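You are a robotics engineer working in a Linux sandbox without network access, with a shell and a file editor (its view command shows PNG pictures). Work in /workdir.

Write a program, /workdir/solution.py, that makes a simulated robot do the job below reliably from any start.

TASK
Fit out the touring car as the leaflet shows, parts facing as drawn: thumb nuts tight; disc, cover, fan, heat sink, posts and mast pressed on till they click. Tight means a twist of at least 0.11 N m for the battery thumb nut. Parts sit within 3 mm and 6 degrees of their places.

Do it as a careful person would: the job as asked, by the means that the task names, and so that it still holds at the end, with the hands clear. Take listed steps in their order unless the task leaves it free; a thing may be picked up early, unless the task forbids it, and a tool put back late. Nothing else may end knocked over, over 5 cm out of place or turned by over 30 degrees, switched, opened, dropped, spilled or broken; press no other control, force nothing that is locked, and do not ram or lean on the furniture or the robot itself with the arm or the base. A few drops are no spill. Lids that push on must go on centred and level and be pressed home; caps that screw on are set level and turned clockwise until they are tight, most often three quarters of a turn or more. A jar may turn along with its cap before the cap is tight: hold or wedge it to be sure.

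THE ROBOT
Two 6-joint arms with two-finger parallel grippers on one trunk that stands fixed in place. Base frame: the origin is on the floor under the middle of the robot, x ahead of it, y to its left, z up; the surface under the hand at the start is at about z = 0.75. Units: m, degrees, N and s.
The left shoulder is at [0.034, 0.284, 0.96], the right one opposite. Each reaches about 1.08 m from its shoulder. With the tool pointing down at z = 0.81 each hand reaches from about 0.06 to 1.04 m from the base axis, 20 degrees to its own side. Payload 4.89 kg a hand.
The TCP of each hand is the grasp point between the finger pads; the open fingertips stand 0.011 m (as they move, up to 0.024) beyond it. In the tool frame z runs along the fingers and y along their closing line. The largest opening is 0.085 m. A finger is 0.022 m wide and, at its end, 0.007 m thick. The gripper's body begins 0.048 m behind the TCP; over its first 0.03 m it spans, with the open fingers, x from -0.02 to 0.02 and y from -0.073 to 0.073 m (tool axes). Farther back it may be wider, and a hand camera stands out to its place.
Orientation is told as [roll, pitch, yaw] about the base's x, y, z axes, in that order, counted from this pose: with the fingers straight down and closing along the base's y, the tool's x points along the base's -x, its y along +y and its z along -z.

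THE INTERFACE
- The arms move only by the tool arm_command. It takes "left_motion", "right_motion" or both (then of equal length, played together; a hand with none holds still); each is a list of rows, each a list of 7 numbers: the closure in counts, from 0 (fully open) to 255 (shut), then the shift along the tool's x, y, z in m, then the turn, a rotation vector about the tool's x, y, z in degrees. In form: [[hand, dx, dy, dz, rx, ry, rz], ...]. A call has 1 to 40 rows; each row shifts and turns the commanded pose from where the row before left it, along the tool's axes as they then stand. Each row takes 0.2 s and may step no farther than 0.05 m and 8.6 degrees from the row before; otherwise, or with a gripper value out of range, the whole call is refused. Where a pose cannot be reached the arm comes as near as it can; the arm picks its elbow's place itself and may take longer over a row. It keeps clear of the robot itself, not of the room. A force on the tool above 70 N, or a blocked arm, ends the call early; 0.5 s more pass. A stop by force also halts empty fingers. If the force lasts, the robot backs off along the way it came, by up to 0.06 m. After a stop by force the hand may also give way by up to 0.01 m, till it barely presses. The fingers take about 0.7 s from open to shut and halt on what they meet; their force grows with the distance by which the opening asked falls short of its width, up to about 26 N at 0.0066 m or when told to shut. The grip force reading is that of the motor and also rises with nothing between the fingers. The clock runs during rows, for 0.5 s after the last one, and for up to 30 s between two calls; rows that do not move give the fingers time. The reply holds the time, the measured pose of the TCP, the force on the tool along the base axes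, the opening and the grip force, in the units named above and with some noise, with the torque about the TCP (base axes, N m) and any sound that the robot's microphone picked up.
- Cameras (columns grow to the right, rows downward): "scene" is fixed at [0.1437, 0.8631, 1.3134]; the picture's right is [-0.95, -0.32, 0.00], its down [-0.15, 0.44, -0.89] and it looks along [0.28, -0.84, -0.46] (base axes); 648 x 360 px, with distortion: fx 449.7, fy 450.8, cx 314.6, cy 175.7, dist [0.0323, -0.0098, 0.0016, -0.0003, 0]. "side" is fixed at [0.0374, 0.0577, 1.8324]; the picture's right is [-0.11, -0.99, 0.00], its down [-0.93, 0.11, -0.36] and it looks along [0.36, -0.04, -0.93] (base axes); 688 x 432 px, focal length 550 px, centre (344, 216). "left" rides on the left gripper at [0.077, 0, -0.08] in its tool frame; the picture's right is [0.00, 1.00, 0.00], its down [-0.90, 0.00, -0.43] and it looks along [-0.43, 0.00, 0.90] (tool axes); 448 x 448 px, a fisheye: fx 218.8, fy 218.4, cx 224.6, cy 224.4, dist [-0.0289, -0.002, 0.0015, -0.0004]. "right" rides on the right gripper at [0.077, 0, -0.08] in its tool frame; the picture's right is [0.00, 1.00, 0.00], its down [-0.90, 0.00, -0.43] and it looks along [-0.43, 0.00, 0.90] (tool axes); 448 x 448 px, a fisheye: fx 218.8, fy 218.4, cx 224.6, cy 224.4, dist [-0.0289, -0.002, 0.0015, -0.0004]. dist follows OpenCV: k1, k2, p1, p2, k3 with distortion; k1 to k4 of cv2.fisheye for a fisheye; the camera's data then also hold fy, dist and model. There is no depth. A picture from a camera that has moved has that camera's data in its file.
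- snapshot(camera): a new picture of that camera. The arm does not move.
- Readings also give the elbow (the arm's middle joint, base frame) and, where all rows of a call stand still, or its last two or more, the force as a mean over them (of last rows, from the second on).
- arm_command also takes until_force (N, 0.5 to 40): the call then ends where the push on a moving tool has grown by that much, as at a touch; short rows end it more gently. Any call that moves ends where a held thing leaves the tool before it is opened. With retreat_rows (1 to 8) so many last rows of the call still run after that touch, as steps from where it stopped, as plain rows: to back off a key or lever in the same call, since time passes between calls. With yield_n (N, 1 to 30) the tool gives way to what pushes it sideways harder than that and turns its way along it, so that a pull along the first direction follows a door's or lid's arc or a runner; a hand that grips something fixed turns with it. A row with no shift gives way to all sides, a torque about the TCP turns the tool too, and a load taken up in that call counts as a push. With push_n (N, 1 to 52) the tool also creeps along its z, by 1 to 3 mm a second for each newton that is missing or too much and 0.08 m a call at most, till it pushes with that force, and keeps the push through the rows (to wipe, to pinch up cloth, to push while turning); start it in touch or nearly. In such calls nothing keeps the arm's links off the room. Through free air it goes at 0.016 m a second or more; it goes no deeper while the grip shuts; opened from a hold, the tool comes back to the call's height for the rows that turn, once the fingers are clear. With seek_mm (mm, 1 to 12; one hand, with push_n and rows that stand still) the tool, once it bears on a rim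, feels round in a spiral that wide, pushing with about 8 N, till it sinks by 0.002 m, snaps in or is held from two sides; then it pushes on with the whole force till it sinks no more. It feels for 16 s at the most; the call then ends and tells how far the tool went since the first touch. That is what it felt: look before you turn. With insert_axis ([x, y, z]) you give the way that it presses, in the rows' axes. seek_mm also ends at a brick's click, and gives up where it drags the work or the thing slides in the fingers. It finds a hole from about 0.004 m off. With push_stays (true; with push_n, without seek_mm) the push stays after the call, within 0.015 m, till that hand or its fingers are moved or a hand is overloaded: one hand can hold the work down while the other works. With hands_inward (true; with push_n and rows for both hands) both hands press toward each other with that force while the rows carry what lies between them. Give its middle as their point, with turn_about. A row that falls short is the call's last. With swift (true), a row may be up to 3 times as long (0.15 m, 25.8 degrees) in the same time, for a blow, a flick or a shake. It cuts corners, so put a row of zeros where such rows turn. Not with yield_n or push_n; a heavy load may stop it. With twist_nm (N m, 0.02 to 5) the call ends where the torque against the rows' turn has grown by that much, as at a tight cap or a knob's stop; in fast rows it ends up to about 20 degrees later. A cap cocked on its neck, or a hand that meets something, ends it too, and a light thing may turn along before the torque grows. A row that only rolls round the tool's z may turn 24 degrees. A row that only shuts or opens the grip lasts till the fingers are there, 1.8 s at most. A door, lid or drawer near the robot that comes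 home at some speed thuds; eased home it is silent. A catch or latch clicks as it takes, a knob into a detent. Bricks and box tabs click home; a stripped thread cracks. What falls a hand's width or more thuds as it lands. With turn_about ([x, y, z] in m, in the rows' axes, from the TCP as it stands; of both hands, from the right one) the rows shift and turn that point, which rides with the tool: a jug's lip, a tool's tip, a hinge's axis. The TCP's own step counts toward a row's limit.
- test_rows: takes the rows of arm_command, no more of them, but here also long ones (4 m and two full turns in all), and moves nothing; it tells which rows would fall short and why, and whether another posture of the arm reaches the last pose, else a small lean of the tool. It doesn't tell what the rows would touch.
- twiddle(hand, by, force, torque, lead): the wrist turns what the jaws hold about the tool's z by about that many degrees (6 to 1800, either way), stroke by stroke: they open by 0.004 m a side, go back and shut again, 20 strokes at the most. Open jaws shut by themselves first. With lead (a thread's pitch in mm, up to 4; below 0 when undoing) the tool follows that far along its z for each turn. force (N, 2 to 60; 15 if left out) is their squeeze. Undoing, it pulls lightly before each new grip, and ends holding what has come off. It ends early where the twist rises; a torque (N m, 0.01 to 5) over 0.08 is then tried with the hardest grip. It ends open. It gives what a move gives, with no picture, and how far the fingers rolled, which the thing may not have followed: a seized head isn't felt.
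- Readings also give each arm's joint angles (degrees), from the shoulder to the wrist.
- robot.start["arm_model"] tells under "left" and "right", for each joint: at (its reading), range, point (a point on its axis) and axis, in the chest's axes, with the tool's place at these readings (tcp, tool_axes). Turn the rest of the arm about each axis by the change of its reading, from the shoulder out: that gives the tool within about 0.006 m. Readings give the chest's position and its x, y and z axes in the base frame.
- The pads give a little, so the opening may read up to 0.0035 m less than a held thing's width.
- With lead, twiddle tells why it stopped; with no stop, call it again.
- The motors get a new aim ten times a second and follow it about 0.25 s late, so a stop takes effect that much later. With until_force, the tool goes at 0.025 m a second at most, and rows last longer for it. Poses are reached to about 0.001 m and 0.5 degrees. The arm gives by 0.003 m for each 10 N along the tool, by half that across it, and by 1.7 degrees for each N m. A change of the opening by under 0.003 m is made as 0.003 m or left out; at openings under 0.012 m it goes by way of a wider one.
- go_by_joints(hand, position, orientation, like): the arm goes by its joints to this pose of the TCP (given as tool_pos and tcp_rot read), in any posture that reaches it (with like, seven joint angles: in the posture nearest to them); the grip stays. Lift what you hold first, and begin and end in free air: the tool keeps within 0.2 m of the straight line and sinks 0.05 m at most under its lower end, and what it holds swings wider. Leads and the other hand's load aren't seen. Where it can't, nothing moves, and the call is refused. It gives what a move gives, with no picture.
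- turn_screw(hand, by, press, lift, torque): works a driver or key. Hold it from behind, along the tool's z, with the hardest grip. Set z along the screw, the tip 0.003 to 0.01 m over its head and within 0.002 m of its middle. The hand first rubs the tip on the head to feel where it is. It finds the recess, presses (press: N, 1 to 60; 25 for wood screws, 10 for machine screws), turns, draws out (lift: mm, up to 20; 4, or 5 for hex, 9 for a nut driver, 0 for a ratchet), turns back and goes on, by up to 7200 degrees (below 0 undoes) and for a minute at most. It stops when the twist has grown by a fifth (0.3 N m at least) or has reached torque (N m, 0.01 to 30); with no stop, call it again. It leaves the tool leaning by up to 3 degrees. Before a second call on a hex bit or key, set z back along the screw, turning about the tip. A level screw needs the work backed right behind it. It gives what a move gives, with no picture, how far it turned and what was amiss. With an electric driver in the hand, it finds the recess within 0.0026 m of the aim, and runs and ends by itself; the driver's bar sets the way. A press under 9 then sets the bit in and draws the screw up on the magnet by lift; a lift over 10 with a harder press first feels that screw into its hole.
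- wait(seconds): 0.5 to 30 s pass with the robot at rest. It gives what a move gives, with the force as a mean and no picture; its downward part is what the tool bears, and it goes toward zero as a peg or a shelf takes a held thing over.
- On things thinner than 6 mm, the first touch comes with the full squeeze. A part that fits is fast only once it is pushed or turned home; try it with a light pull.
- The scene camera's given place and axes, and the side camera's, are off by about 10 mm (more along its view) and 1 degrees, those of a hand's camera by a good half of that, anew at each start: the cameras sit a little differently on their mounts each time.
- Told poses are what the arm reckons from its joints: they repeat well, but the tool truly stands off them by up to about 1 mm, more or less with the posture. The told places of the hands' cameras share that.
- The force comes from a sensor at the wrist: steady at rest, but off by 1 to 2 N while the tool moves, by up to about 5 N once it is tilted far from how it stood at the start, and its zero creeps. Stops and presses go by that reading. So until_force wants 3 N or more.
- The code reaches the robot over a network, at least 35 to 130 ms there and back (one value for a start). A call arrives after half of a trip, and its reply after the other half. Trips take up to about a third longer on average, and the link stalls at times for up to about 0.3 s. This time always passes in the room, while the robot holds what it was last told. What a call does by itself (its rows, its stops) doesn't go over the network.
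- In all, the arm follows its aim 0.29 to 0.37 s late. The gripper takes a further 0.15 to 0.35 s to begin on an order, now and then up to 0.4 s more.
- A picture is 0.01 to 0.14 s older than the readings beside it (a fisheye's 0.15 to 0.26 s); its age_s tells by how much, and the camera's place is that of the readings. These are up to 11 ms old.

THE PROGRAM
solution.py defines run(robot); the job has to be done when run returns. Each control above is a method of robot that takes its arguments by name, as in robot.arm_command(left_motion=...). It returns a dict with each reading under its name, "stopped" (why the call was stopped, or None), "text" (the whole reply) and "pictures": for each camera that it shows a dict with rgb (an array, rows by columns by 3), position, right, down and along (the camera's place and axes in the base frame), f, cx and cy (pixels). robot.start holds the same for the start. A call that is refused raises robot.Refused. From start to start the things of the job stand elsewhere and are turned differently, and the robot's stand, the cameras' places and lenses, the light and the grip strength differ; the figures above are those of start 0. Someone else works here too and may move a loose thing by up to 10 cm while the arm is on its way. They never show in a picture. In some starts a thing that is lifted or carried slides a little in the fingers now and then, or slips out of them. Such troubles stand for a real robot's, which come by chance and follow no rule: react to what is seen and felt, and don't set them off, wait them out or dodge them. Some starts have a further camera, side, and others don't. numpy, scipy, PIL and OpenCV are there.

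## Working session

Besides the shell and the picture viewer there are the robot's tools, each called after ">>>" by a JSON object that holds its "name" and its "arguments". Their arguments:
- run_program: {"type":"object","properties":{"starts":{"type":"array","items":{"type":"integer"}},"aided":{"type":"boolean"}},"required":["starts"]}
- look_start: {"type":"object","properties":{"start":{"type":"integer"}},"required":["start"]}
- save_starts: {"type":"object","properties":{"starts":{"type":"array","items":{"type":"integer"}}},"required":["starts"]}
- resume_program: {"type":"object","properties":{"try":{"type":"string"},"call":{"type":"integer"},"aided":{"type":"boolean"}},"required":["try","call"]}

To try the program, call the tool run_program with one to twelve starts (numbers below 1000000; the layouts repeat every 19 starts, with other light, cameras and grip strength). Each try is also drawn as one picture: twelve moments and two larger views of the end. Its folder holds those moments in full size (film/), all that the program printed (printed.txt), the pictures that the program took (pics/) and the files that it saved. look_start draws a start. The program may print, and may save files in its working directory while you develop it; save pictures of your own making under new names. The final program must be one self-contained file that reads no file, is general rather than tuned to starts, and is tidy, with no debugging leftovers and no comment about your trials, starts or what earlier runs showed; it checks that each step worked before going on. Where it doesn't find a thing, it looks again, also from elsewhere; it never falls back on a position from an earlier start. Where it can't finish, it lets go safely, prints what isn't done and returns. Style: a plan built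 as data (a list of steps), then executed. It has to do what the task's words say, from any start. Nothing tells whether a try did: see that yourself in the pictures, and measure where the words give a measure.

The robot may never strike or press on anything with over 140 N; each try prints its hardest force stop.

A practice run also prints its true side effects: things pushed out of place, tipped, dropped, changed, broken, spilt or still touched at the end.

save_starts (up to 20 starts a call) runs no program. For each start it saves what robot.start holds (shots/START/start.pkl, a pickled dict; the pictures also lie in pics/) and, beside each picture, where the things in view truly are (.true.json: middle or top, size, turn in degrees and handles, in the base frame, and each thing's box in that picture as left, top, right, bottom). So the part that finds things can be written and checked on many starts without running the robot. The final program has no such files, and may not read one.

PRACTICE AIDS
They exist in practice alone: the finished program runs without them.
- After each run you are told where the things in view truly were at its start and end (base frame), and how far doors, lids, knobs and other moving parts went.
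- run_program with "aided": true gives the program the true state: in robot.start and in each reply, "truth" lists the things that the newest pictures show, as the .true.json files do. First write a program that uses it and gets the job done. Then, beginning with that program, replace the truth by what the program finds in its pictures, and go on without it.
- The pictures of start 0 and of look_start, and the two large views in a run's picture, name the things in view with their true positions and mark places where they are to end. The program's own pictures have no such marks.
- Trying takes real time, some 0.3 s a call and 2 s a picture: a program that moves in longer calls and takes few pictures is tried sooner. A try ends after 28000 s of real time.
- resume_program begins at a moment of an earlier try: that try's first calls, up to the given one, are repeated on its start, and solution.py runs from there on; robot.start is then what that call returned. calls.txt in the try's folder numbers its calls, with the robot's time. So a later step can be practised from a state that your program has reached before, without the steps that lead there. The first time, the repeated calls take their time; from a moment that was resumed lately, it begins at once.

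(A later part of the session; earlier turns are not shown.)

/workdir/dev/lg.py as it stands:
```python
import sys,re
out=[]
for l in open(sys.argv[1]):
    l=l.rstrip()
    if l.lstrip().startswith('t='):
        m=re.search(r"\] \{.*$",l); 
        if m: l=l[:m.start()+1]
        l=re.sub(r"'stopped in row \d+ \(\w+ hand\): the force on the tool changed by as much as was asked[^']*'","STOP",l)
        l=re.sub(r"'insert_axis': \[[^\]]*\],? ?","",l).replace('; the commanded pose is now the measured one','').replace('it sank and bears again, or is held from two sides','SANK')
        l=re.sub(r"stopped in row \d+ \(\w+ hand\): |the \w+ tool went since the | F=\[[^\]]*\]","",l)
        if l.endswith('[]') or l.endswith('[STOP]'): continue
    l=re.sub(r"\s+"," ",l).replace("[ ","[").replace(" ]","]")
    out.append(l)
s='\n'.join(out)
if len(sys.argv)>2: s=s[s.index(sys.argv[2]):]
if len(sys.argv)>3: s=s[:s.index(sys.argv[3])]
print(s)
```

```bash
cd /workdir && python3 dev/lg.py runs/013_start7/log.txt | grep  "^[a-z]\|TROUBLE\|Error" | tr '\n' ';'; python3 dev/lg.py runs/013_start7/log.txt thumb | grep -v "lifted\|located" | cut -c1-200 | tail -45
```

```text
motor; TROUBLE lost;speed controller; TROUBLE lost;receiver;servo; TROUBLE lost;heat sink; TROUBLE lost;fan;cover;disc; TROUBLE there is no free way;foam bumper;transponder;battery;bumper plate; TROUBLE lost;strap; TROUBLE lost;thumb nut;thumb nut;mast;post;post; TROUBLE there is no free way;post;post; t=1279 {'push_n': 25, 'seek_mm': 3} z=110.6 w=6.7 ['first touch: [0.0001, 0.0016, -0.0019]']
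 sought [1.13 0.08 -0.36]
 seated 0.68 [0.11 -0.2 1.77] [0.41 0.49 13.18]
post
 grip direct=None c28.6 1/0 w46+10/10
 took: left 0.3 width 46.0/46.0 [-0.3 0.4 0.4] [-0.06 0.12 0.13 -0.13 0.08 -0.04]
 above spot support 0.50 [0.25 0.13 0.03 0.05 0.13 0.06]
 down, left 0.4
 grip direct=True c4.9 59/30 w13+7/10
 TROUBLE there is no free way
post
 grip direct=None c31.1 1/0 w13+10/10
 took: left 0.5 width 12.7/13.0 [-0.4 -0.2 0.5] [-0.19 -0.38 0.31 -0.2 -0.08 -0.39]
 above spot support 0.53 [0.06 0.09 0.08 0.02 0.36 -0.07]
 down, left 0.8
 grip direct=None c31.2 1/0 w13+10/10
 took: left 0.8 width 12.7/13.0 [-0.2 0.6 0.1] [0.18 -0.16 -0.84 -0.29 -0.07 0.01]
 above spot support 0.52 [0. 0.01 0.04 0.01 0.19 0.54]
 down, left 0.5
 grip direct=None c31.2 1/0 w13+10/10
 took: left 0.4 width 12.7/13.0 [-0.3 0.4 0.] [0.03 -0.08 0.34 0.01 -0.11 -0.23]
 above spot support 0.51 [0. 0.03 0.04 0.01 -0.07 0.1]
 down, left 0.3
 grip direct=None c31.2 2/0 w13+10/10
 took: left 0.5 width 12.7/13.0 [0.1 0.1 0.2] [0.18 0.24 -0.37 -0.09 -0.27 -0.21]
 above spot support 0.53 [0.06 0.04 0.02 0.01 -0.1 0.1]
 down, left 1.1
 hover support 0.19 [0.49 -0.11 0.06 -0.01 0.42 -0.03]
 felt [-0.19 0.04 -2.24]
 t=1556 {'push_n': 25, 'seek_mm': 3} z=24.3 w=22.7 ['first touch: [0.0021, 0.002, -0.0001]']
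 sought [1.79 -1.84 -4.31]
 seated 0.68 [0.02 0.52 -0.54] [-0.61 -10.82 1.7]
post
 grip direct=None c25.3 2/0 w13+10/10
 took: left 0.6 width 12.7/13.0 [0. 0.5 -0.4] [-0.34 -0.23 0.37 0.23 -0.07 -0.26]
 above spot support 0.51 [-0.15 -0.11 0.07 -0.01 -0.38 -0.18]
 down, left 0.7
 grip direct=True c5.8 58/30 w7+7/10
 took: left 0.6 width 6.7/7.0 [-0.5 -0.5 -0.2] [-0.5 -0.07 0.1 0.35 0.24 -0.06]
 hover support 0.48 [-0.28 -0.01 -0.1 0.02 0.29 -0.]
 t=1658 {'until_force': 4} z=135.5 w=6.7 ["the force on the tool changed by as much as was asked; the commanded pose now lies on the row's line, as far along as th"]
 felt [-0.24 0.11 2.]
 t=1675 {'push_n': 25, 'seek_mm': 3} z=132.5 w=6.7 ['first touch: [0.0014, -0.0018, -0.0027]']
 sought [-1.97 -1.15 -0.97]
 seated 0.62 [0.19 0.02 1.42] [-0.08 0.17 13.44]
```

```bash
cd /workdir && ls && wc -l src/*.py dev/*.py
```

```text
all2
build.py
dev
pics
py
runs
shots
solution.py
src
start0
tmp
   215 src/10_geometry.py
   263 src/20_models.py
   186 src/30_vision.py
   137 src/35_colour.py
   149 src/40_arm.py
   241 src/45_search.py
   182 src/50_planning.py
   190 src/52_grips.py
    78 src/55_calibration.py
    79 src/60_cell.py
    28 dev/base0.py
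    58 dev/base1.py
    50 dev/calib_sift.py
    18 dev/camlib.py
    20 dev/data.py
    20 dev/fake.py
    17 dev/lg.py
  1718 dev/lib.py
    83 dev/tools.py
    31 dev/x_base.py
    21 dev/x_close.py
    22 dev/x_probe.py
     6 dev/x_survey.py
    61 dev/x_try.py
  3873 total
```

```bash
cd /workdir && cat src/10_geometry.py src/20_models.py
```

```text
"""Fit out the touring car as its leaflet shows.

Every part, the car and the hand are modelled as unions of convex prisms. The hand cameras find
the models in the room, a planner picks grips that clear the surroundings, and each part is
seated by touch and then checked by eye. Lengths are in millimetres, angles in degrees and poses
are 4 x 4 matrices.
"""
from dataclasses import dataclass, field
from functools import cached_property, lru_cache
from itertools import product

import cv2
import numpy as np
from scipy.ndimage import gaussian_filter
from scipy.spatial.transform import Rotation

cv2.setNumThreads(1)

# ---------------------------------------------------------------------------------------------
# Poses and solids
# ---------------------------------------------------------------------------------------------

X, Y, Z = np.eye(3)
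SAME = np.eye(4)


def pose_of(rotation, position):
    pose = np.eye(4)
    pose[:3, :3], pose[:3, 3] = rotation, position
    return pose


def shift(x=0.0, y=0.0, z=0.0):
    return pose_of(np.eye(3), (x, y, z))


def turn(axis, degrees=1.0):
    return pose_of(cv2.Rodrigues(np.radians(degrees) * np.asarray(axis, float))[0], 0)


def inverse(pose):
    return pose_of(pose[:3, :3].T, -pose[:3, 3] @ pose[:3, :3])


def moved(pose, points):
    return points @ pose[:3, :3].T + pose[:3, 3]


def placed(pose, position):
    return pose_of(pose[:3, :3], position)


def rotation_vector(pose):
    return Rotation.from_matrix(pose[:3, :3]).as_rotvec(degrees=True)


def angle_between(a, b):
    cosine = ((a[:3, :3] * b[:3, :3]).sum() - 1) / 2
    return float(np.degrees(np.arccos(np.clip(cosine, -1, 1))))


def length(vectors):
    return np.sqrt(np.einsum("...i,...i->...", vectors, vectors))


def unit(vectors):
    return vectors / (length(vectors)[..., None] + 1e-12)


def spread(count):
    """The middles of so many equal pieces of the range from 0 to 1."""
    count = max(1, int(round(count)))
    return (np.arange(count) + 0.5) / count


@dataclass
class Prism:
    """A convex, anticlockwise outline drawn out along the z axis of a frame."""
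    paint: str
    outline: np.ndarray
    span: tuple
    frame: np.ndarray

    @cached_property
    def corners(self):
        rings = [np.c_[self.outline, np.full(len(self.outline), z)] for z in self.span]
        return moved(self.frame, np.array(rings))

    @cached_property
    def normals(self):
        sides = unit(np.roll(self.outline, -1, 0) - self.outline)
        local = np.vstack([np.c_[sides[:, 1], -sides[:, 0], 0 * sides[:, 0]], -Z, Z])
        return local @ self.frame[:3, :3].T

    @cached_property
    def offsets(self):
        low, high = self.corners
        return (self.normals * np.vstack([low, low[0], high[0]])).sum(1)

    def edges(self):
        """Each edge as its two ends and the normals of its two faces."""
        (low, high), normals, count = self.corners, self.normals, len(self.outline)
        for i in range(count):
            yield low[i], high[i], normals[i], normals[(i - 1) % count]
            yield low[i], low[(i + 1) % count], normals[i], normals[-2]
            yield high[i], high[(i + 1) % count], normals[i], normals[-1]

    def skin(self, step):
        """Points on the faces about a step apart, as rows of place, normal and area."""
        (low, high), rows = self.corners, []
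        rise = high[0] - low[0]
        for a, b, normal in zip(low, np.roll(low, -1, 0), self.normals):
            shares = list(product(spread(length(b - a) / step), spread(length(rise) / step)))
            area = length(b - a) * length(rise) / len(shares)
            rows += [[*(a + u * (b - a) + v * rise), *normal, area] for u, v in shares]
        least, size = self.outline.min(0), np.ptp(self.outline, axis=0)
        grid = least + size * np.array(list(product(*map(spread, size / step))))
        area = size.prod() / len(grid)
        for z, normal in zip(self.span, self.normals[-2:]):
            points = moved(self.frame, np.c_[grid, np.full(len(grid), z)])
            inside = (points @ self.normals[:-2].T <= self.offsets[:-2] + 1e-6).all(1)
            rows += [[*point, *normal, area] for point in points[inside]]
        return np.array(rows)


def extent(size):
    """A pair of bounds as it stands, or a size centred on zero."""
    return tuple(sorted(size)) if np.ndim(size) else (-size / 2, size / 2)


def slab(paint, outline, z, frame=SAME):
    return Prism(paint, np.array(outline, float), extent(z), frame)


def box(paint, x, y, z, frame=SAME):
    (x0, x1), (y0, y1) = extent(x), extent(y)
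    return slab(paint, [(x0, y0), (x1, y0), (x1, y1), (x0, y1)], z, frame)


def arc(x, y, radius, start, end, count):
    angles = np.radians(start + (end - start) * spread(count))
    radius *= 1 + np.radians((end - start) / count) ** 2 / 12
    return list(np.c_[x + radius * np.cos(angles), y + radius * np.sin(angles)])


def rod(paint, diameter, z, frame=SAME):
    return slab(paint, arc(0, 0, diameter / 2, 0, 360, 12 if diameter < 10 else 20), z, frame)


class Solid:
    """A union of prisms, with what is needed to draw it, fit it and keep clear of it."""

    def __init__(self, prisms, step=1.5):
        self.prisms, self.step = prisms, step
        self.normals = np.vstack([p.normals for p in prisms])
        self.offsets = np.concatenate([p.offsets for p in prisms])
        self.sizes = np.array([len(p.offsets) for p in prisms])
        self.paints = np.array([p.paint for p in prisms])
        corners = [p.corners.reshape(-1, 3) for p in prisms]
        self.middles = np.array([c.mean(0) for c in corners])
        self.radii = np.array([length(c - c.mean(0)).max() for c in corners])
        self.corners = np.vstack(corners)
        self.radius = length(self.corners).max()

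    def clearance(self, points):
        """How far the points are outside the solid, at least; below zero inside."""
        gaps = points @ self.normals.T - self.offsets
        return np.maximum.reduceat(gaps, np.cumsum(self.sizes) - self.sizes, -1).min(-1)

    def cast(self, origin, rays):
        """Where unit rays from one origin first meet the solid: distance, prism and normal."""
        count = len(rays)
        axis, towards = unit(rays.sum(0)), self.middles - origin
        cone = np.arccos(np.clip((rays @ axis).min(initial=1), -1, 1))
        widths = np.arcsin(np.minimum(self.radii / length(towards), 1))
        near = np.arccos(np.clip(unit(towards) @ axis, -1, 1)) < cone + widths
        near |= length(towards) < self.radii
        if not count or not near.any():
            return np.full(count, np.inf), np.zeros(count, int), np.zeros((count, 3))
        faces, sizes = np.repeat(near, self.sizes), self.sizes[near]
        normals, starts = self.normals[faces], np.cumsum(sizes) - sizes
        slopes = (normals @ rays.T + 1e-9).astype(np.float32)
        depths = (self.offsets[faces] - normals @ origin).astype(np.float32)[:, None] / slopes
        entries = np.where(slopes < 0, depths, -np.inf)
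        enter = np.maximum.reduceat(entries, starts)
        leave = np.minimum.reduceat(np.where(slopes > 0, depths, np.inf), starts)
        enter[(enter > leave) | (enter < 0)] = np.inf
        distance = enter.min(0)
        return distance, np.flatnonzero(near)[enter.argmin(0)], normals[(entries == distance).argmax(0)]

    @cached_property
    def edges(self):
        """Points on the edges, as rows of place, direction and the normals of both faces."""
        rows = np.array([[*(a + share * (b - a)), *unit(b - a), *first, *second]
                         for prism in self.prisms for a, b, first, second in prism.edges()
                         if length(b - a) > 0.6 for share in spread(length(b - a) / self.step)])
        return rows[self.outermost(rows[:, :3], -0.3)]

    def outermost(self, points, least):
        pieces = np.array_split(points, 1 + len(points) // 1000)
        return np.concatenate([self.clearance(piece) > least for piece in pieces])

    @lru_cache(maxsize=None)
    def skin(self, step):
        """The outer surface, as rows of place, normal and area, and the paint of each row."""
        pieces = [prism.skin(step) for prism in self.prisms]
        rows, paints = np.vstack(pieces), np.repeat(self.paints, [len(p) for p in pieces])
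        outer = self.outermost(rows[:, :3] + 0.02 * rows[:, 3:6], 0) & (rows[:, 6] > 0.05 * step ** 2)
        return rows[outer], paints[outer]

    @cached_property
    def cloud(self):
        return np.vstack([self.edges[:, :3], self.skin(self.step)[0][:, :3]])


# ---------------------------------------------------------------------------------------------
# The parts, each in a frame that is level and faces forward when the part is seated
# ---------------------------------------------------------------------------------------------

ALONG_X, ALONG_Y = turn(Y, 90), turn(X, -90)
TWO_WAYS = [SAME, turn(Z, 180)]
FOUR_WAYS = [turn(Z, angle) for angle in range(0, 360, 90)]
ANY_WAY = [turn(Z, angle) for angle in range(0, 360, 15)]
EITHER_FACE = [SAME, turn(X, 180)]


@dataclass
class Handle:
    """Two opposite patches for the pads, a width apart along the y axis of a frame."""
    frame: np.ndarray
    width: float
    size: tuple
    round: bool = False


def flats(x, y, z, axes="xyz"):
    """The handles of a box, closed on along the named axes."""
    bounds = np.array([extent(x), extent(y), extent(z)], float)
    sizes, centre = np.ptp(bounds, axis=1), shift(*bounds.mean(1))
    frames = {"x": (turn(Z, 90), [1, 0, 2]), "y": (SAME, [0, 1, 2]), "z": (turn(X, 90), [0, 2, 1])}
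    return [Handle(centre @ frame, sizes[b], (sizes[a], sizes[c])) for frame, (a, b, c) in map(frames.get, axes)]


def rounds(diameter, z, frame=SAME):
    """The handles of a cylinder, closed on across its axis."""
    low, high = extent(z)
    return [Handle(frame @ shift(z=(low + high) / 2) @ spin, diameter, (0, high - low), True)
            for spin in ANY_WAY[:12]]


def face(z):
    """The thin span of something printed on a face at this height."""
    return z, z + np.sign(z) * 0.05


def stadium(paint, width, span, z, frame=SAME):
    centre = (span - width) / 2
    return slab(paint, arc(0, centre, width / 2, 0, 180, 8) + arc(0, -centre, width / 2, 180, 360, 8), z, frame)


def rim(paint, x, y, wall, z, frame=SAME):
    """Four walls round an opening of x by y."""
    return ([box(paint, (side * x / 2, side * (x / 2 + wall)), y + 2 * wall, z, frame) for side in (1, -1)]
            + [box(paint, x, (side * y / 2, side * (y / 2 + wall)), z, frame) for side in (1, -1)])


@dataclass(eq=False)
class Kind:
    """A kind of part: its shape, the paints that give it away, its like turns and its handles."""
    name: str
    prisms: list
    marks: tuple
    turns: list
    handles: list
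    count: int = 1

    @cached_property
    def solid(self):
        return Solid(self.prisms)


MOTOR = Kind(
    "motor",
    [rod("ivory", 34.5, (17.5, 25), ALONG_Y), rod("steel", 36, (8.5, 17.5), ALONG_Y),
     rod("teal", 36, (-17.3, 8.5), ALONG_Y), rod("steel", 36, (-25, -17.3), ALONG_Y),
     rod("steel", 3, (-29.5, -25), ALONG_Y), rod("brass", 10.5, (-35, -29.5), ALONG_Y)],
    ("teal",), [turn(Y, angle) for angle in range(0, 360, 15)], rounds(36, (-25, 17), ALONG_Y))
CONTROLLER = Kind(
    "speed controller",
    [box("yellow", 34, 32, (-10.5, 4.3)), box("black", 32, 30.5, (4.3, 7.5))]
    + rim("black", 26.4, 26.4, 2.4, (7.5, 10.5)),
    ("yellow",), TWO_WAYS, flats(34, 32, (-10.5, 4.3), "xy") + flats(32, 30, 21, "z"))
RECEIVER = Kind(
    "receiver",
    [box("cream", 30, 22, 16), box("green", 25, 17.5, face(8))],
    ("green", "cream"), TWO_WAYS, flats(30, 22, 16))
SERVO = Kind(
    "servo",
    [box("black", 40, 20, (-20.5, -12.5)), box("ruby", 40, 20, (-12.5, 4.3)), box("black", 40, 20, (4.3, 12.3)),
     rod("black", 15.5, (12.3, 15.3), shift(9.8)), rod("brass", 5, (15.3, 20.5), shift(9.8))],
    ("ruby",), [SAME], flats(40, 20, (-20.5, 12.3), "xy"))
HEAT_SINK = Kind(
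    "heat sink",
    [box("purple", 37, 26, (-2, 8))]
    + [slab("purple", [(side * x, z) for x, z in [(5, -2), (13.5, -8), (18.5, -8), (18.5, -2)][::side]], 26,
            turn(X, 90)) for side in (1, -1)],
    ("purple",), TWO_WAYS, flats(37, 26, 16, "x") + flats(37, 26, (-2, 8), "y"))
FAN = Kind(
    "fan",
    [box("black", 25, 25, 11), rod("amber", 22, face(5.5)), rod("black", 9.6, face(5.55))],
    ("amber", "black"), FOUR_WAYS, flats(25, 25, 11))
COVER = Kind(
    "cover",
    [box("blue", 37, 29, (4, 6.5))] + rim("blue", 31.4, 23.4, 2.8, (-6.5, 4)),
    ("blue",), TWO_WAYS, flats(37, 29, 13))
DISC = Kind(
    "disc",
    [rod("white", 20, 9), rod("shade", 6, face(-4.5))],
    ("white",), ANY_WAY, rounds(20, 9) + flats(15, 15, 9, "z"))
FOAM = Kind(
    "foam bumper",
    [slab("foam", [(18, -25), (18, 25)] + arc(-5.6, 53.3, 12.6, 25, 180, 5) + arc(-5.6, -53.3, 12.6, 180, 335, 5),
          18)]
    + [rod("shade", 7, face(z), shift(-7.6, y)) for y in (30, -30) for z in (9, -9)],
    ("foam",), EITHER_FACE, flats(36, 50, 18, "xz"))
TRANSPONDER = Kind(
    "transponder",
    [box("coral", 17, 24, 12), box("white", 14, 14, face(6))],
    ("coral",), TWO_WAYS, flats(17, 24, 12))
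BATTERY = Kind(
    "battery",
    [box("black", 96, 47, 25), box("teal", 80, 38, face(12.5)), box("white", (3.8, 37.3), 31, face(12.55))],
    ("teal",), [SAME], flats(96, 47, 25, "yz"))
PLATE = Kind(
    "bumper plate",
    [stadium("orange", 18, 78, (-6, -3.2)), box("orange", 6.6, 27, (-3.2, 6))]
    + [rod("shade", 7.3, (-6.05, -3.15), shift(0, y)) for y in (30, -30)],
    ("orange",), TWO_WAYS,
    flats(6.6, 27, (-3.2, 6), "xy") + flats(18, 60, (-6, -3.2), "x")
    + flats(18, (15, 39), (-6, -3.2), "z") + flats(18, (-39, -15), (-6, -3.2), "z"))
STRAP = Kind(
    "strap",
    [stadium("red", 18, 138, (-6, -3.2), turn(Z, 90)), box("red", 55.5, 7, (-3.2, 6))]
    + [rod("shade", 5.5, (-6.05, -3.15), shift(x)) for x in (60, -60)],
    ("red",), TWO_WAYS,
    flats(55.5, 7, (-3.2, 6), "yx") + flats(120, 18, (-6, -3.2), "y")
    + flats((29, 55), 18, (-6, -3.2), "z") + flats((-55, -29), 18, (-6, -3.2), "z"))
MAST = Kind(
    "mast",
    [rod("black", 11.5, (-42.5, -27)), rod("green", 3, (-27, 35.5)), rod("black", 4.6, (35.5, 42.5))],
    ("green",), ANY_WAY, rounds(11.5, (-42.5, -27)) + rounds(4.6, (-27, 20)))
NUT = Kind(
    "thumb nut",
    [rod("brass", 16, 11), rod("shade", 5, 11.1)],
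    ("brass",), [spin @ flip for spin in ANY_WAY for flip in EITHER_FACE], rounds(16, 11) + flats(12, 12, 11, "z"),
    count=2)
POST = Kind(
    "post",
    [rod("white", 13, (-23, -8)), rod("white", 7, (-8, 23)), rod("white", 14, (10.3, 12.4)),
     rod("shade", 7.5, face(-23))],
    ("white",), ANY_WAY, rounds(13, (-23, -8)) + rounds(7, (12.4, 23)) + flats(8, 8, 46, "z"), count=4)
KINDS = (MOTOR, CONTROLLER, RECEIVER, SERVO, HEAT_SINK, FAN, COVER, DISC, FOAM, TRANSPONDER, BATTERY, PLATE, STRAP,
         MAST, NUT, POST)


# ---------------------------------------------------------------------------------------------
# The car and its bench, in the car's frame: x forward, y left, z up from the board it stands on
# ---------------------------------------------------------------------------------------------

TABLE_TOP, DECK_TOP, WALL_X = -16.0, 29.0, -660.0
BOARD = (-399, 399), (-106, 202)
MAT = (-115, 335), (-276, 223)
TABLE = (-660, 660), (-600, 263)
BAYS = [(85, -36, 17, 24, 33), (0, -33, 96, 47, 36), (72, 36, 40, 20, 41), (21, 36, 30, 22, 36),
        (-25, 36, 34, 32, 35), (-73, 32, 36, 50, 40)]
BAY_PLAY, BAY_WALL = 1.4, 3.0


def car_prisms():
    prisms = [box("stand", 174, 126, (0, DECK_TOP)), box("stand", (-156, 190), 30, (0, 26)),
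              box("stand", (170, 190), 66, (0, 26)),
              box("dark", 200, 116, (26, DECK_TOP)), box("dark", (-156, 170), 46, (26, DECK_TOP)),
              box("dark", (167, 196), 102, (26, DECK_TOP)), box("dark", (-158, -139), 72, (72, 75.5)),
              rod("blue", 5, 220, shift(0, 3, 34.3) @ ALONG_X), rod("steel", 4.5, (DECK_TOP, 38.8), shift(-87, -49))]
    for x, y, long, wide, top in BAYS:
        prisms += rim("steel", long + BAY_PLAY, wide + BAY_PLAY, BAY_WALL, (DECK_TOP, top), shift(x, y))
    for side in (1, -1):
        prisms += [rod("steel", 6.4, (DECK_TOP, 60), shift(184, side * 30)),
                   rod("steel", 6.4, (75.5, 85.2), shift(-150, side * 28)),
                   rod("blue", 8.5, (DECK_TOP, 54), shift(side * 60, -33)),
                   rod("steel", 4.5, (54, 68), shift(side * 60, -33)),
                   box("dark", (side * 110, side * 145), 36, (DECK_TOP, 64)),
                   box("dark", (side * 134, side * 139), 76, (64, 89.3)),
                   box("dark", (side * 108, side * 146), 138, (26, 38)),
                   box("dark", (side * 120, side * 138), 138, (38, 67))]
        for end in (1, -1):
            prisms += [box("stand", (end * 99, end * 106), (side * 26, side * 44), (0, DECK_TOP)),
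                       rod("dark", 63, (side * 69, side * 93), shift(end * 128, 0, 50.3) @ ALONG_Y),
                       rod("dark", 15, 54, shift(end * 124, side * 42, 62) @ turn((side * 20, -end * 14, 0)))]
    return prisms


CAR = Solid(car_prisms(), step=2)
FIXTURES = Solid(rim("cream", 37.4, 51.4, BAY_WALL, (0, 6), shift(-254, -51))
                 + [rod("cream", 6, (0, 5), shift(x, y)) for x in (265, 345) for y in (123, 173)])
BIN = Solid([box("white", (420, 690), (-355, 11), (TABLE_TOP, 80)), box("teal", (445, 670), (-335, -10), (80, 110))],
            step=6)
LEAFLET = Solid([box("white", 420, (0, 297), (-3, 0), shift(z=1) @ turn(Z, 180) @ turn(X, 61)),
                 box("white", 420, (-194, -4), (-3, 0))], step=6)
BOARD_TOP = Solid([box("board", *BOARD, (-0.1, 0))], step=6)
BAY_TOPS = Solid(
    [box(paint, long + BAY_PLAY + grow, wide + BAY_PLAY + grow, (top - 0.1, top + lift), shift(x, y))
     for x, y, long, wide, top in BAYS for paint, grow, lift in (("steel", 2 * BAY_WALL, 0), ("dark", 0, 0.02))],
    step=3)
WHEELS = Solid([prism for prism in CAR.prisms if prism.corners[..., 2].max() > 62])


def within(points, bounds, margin=0.0):
    (x0, x1), (y0, y1) = bounds
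    x, y = points[..., 0], points[..., 1]
    return (x > x0 + margin) & (x < x1 - margin) & (y > y0 + margin) & (y < y1 - margin)


def ground(points):
    """The height of the board or the table under these points."""
    return np.where(within(points, BOARD), 0.0, TABLE_TOP)


# ---------------------------------------------------------------------------------------------
# The hand, in its tool frame
# ---------------------------------------------------------------------------------------------

WIDE_OPEN, PAD_WIDTH, PAD_LENGTH = 85.0, 22.0, 37.5


def counts_for(opening):
    return float(np.interp(opening, [0, 13.2, 28.2, 52.3, 85.1], [255, 215, 170, 100, 0]))


def fingertip(opening):
    """How far the fingertips stand beyond the grasp point at this opening."""
    return np.sqrt(57.5 ** 2 - (opening / 2 - 5.7) ** 2) - 33.2


def hand_blocks(narrow, wide):
    """The hand between two openings as blocks that run back from a front.

    Each row holds the bounds in x, the bounds in the distance from the middle along y, the front
    along z, and the room that the block needs beyond the usual margin.
    """
    inner, outer, tip = narrow / 2, wide / 2, fingertip(narrow)
    return np.array([(-11, 11, inner, outer + 7, tip, 0),
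                     (-7.5, 7.5, inner, outer + 13.6, tip - 4, 0),
                     (-18, 18, inner + 1, outer + 24, tip - 37, 0),
                     (-15, 15, inner + 1, outer + 34, tip - 44, 0),
                     (-15, 15, inner + 1, min(outer + 39, 74), tip - 55, 0.5),
                     (-20, 20, 0, max(outer + 33, 64), -48, 1.5),
                     (-40, 40, 0, 45, -78, 4),
                     (-52, 52, 0, 52, -135, 6),
                     (0, 100, 0, 22, -62, 5)])


@lru_cache(maxsize=None)
def finger_pads(opening):
    tip = fingertip(opening)
    outline = arc(6.2, tip - 4.5, 4.5, 0, 90, 4) + arc(-6.8, tip - 4.5, 4.5, 90, 180, 4)
    outline += [(-11.3, tip - PAD_LENGTH), (10.7, tip - PAD_LENGTH)]
    return Solid([slab("dark", outline, (side * (opening / 2 + 0.15), side * (opening / 2 + 6.8)), turn(X, 90))
                  for side in (1, -1)])


@lru_cache(maxsize=None)
def hand_solid(opening):
    """What of the hand can stand in its camera's way."""
    return Solid([box("dark", (x0 - 0.5, x1 + 0.5), (side * near, side * (far + 0.5)), (-110, front + 0.5))
                  for x0, x1, near, far, front, _ in hand_blocks(opening, opening)[:7] for side in (1, -1)])
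```

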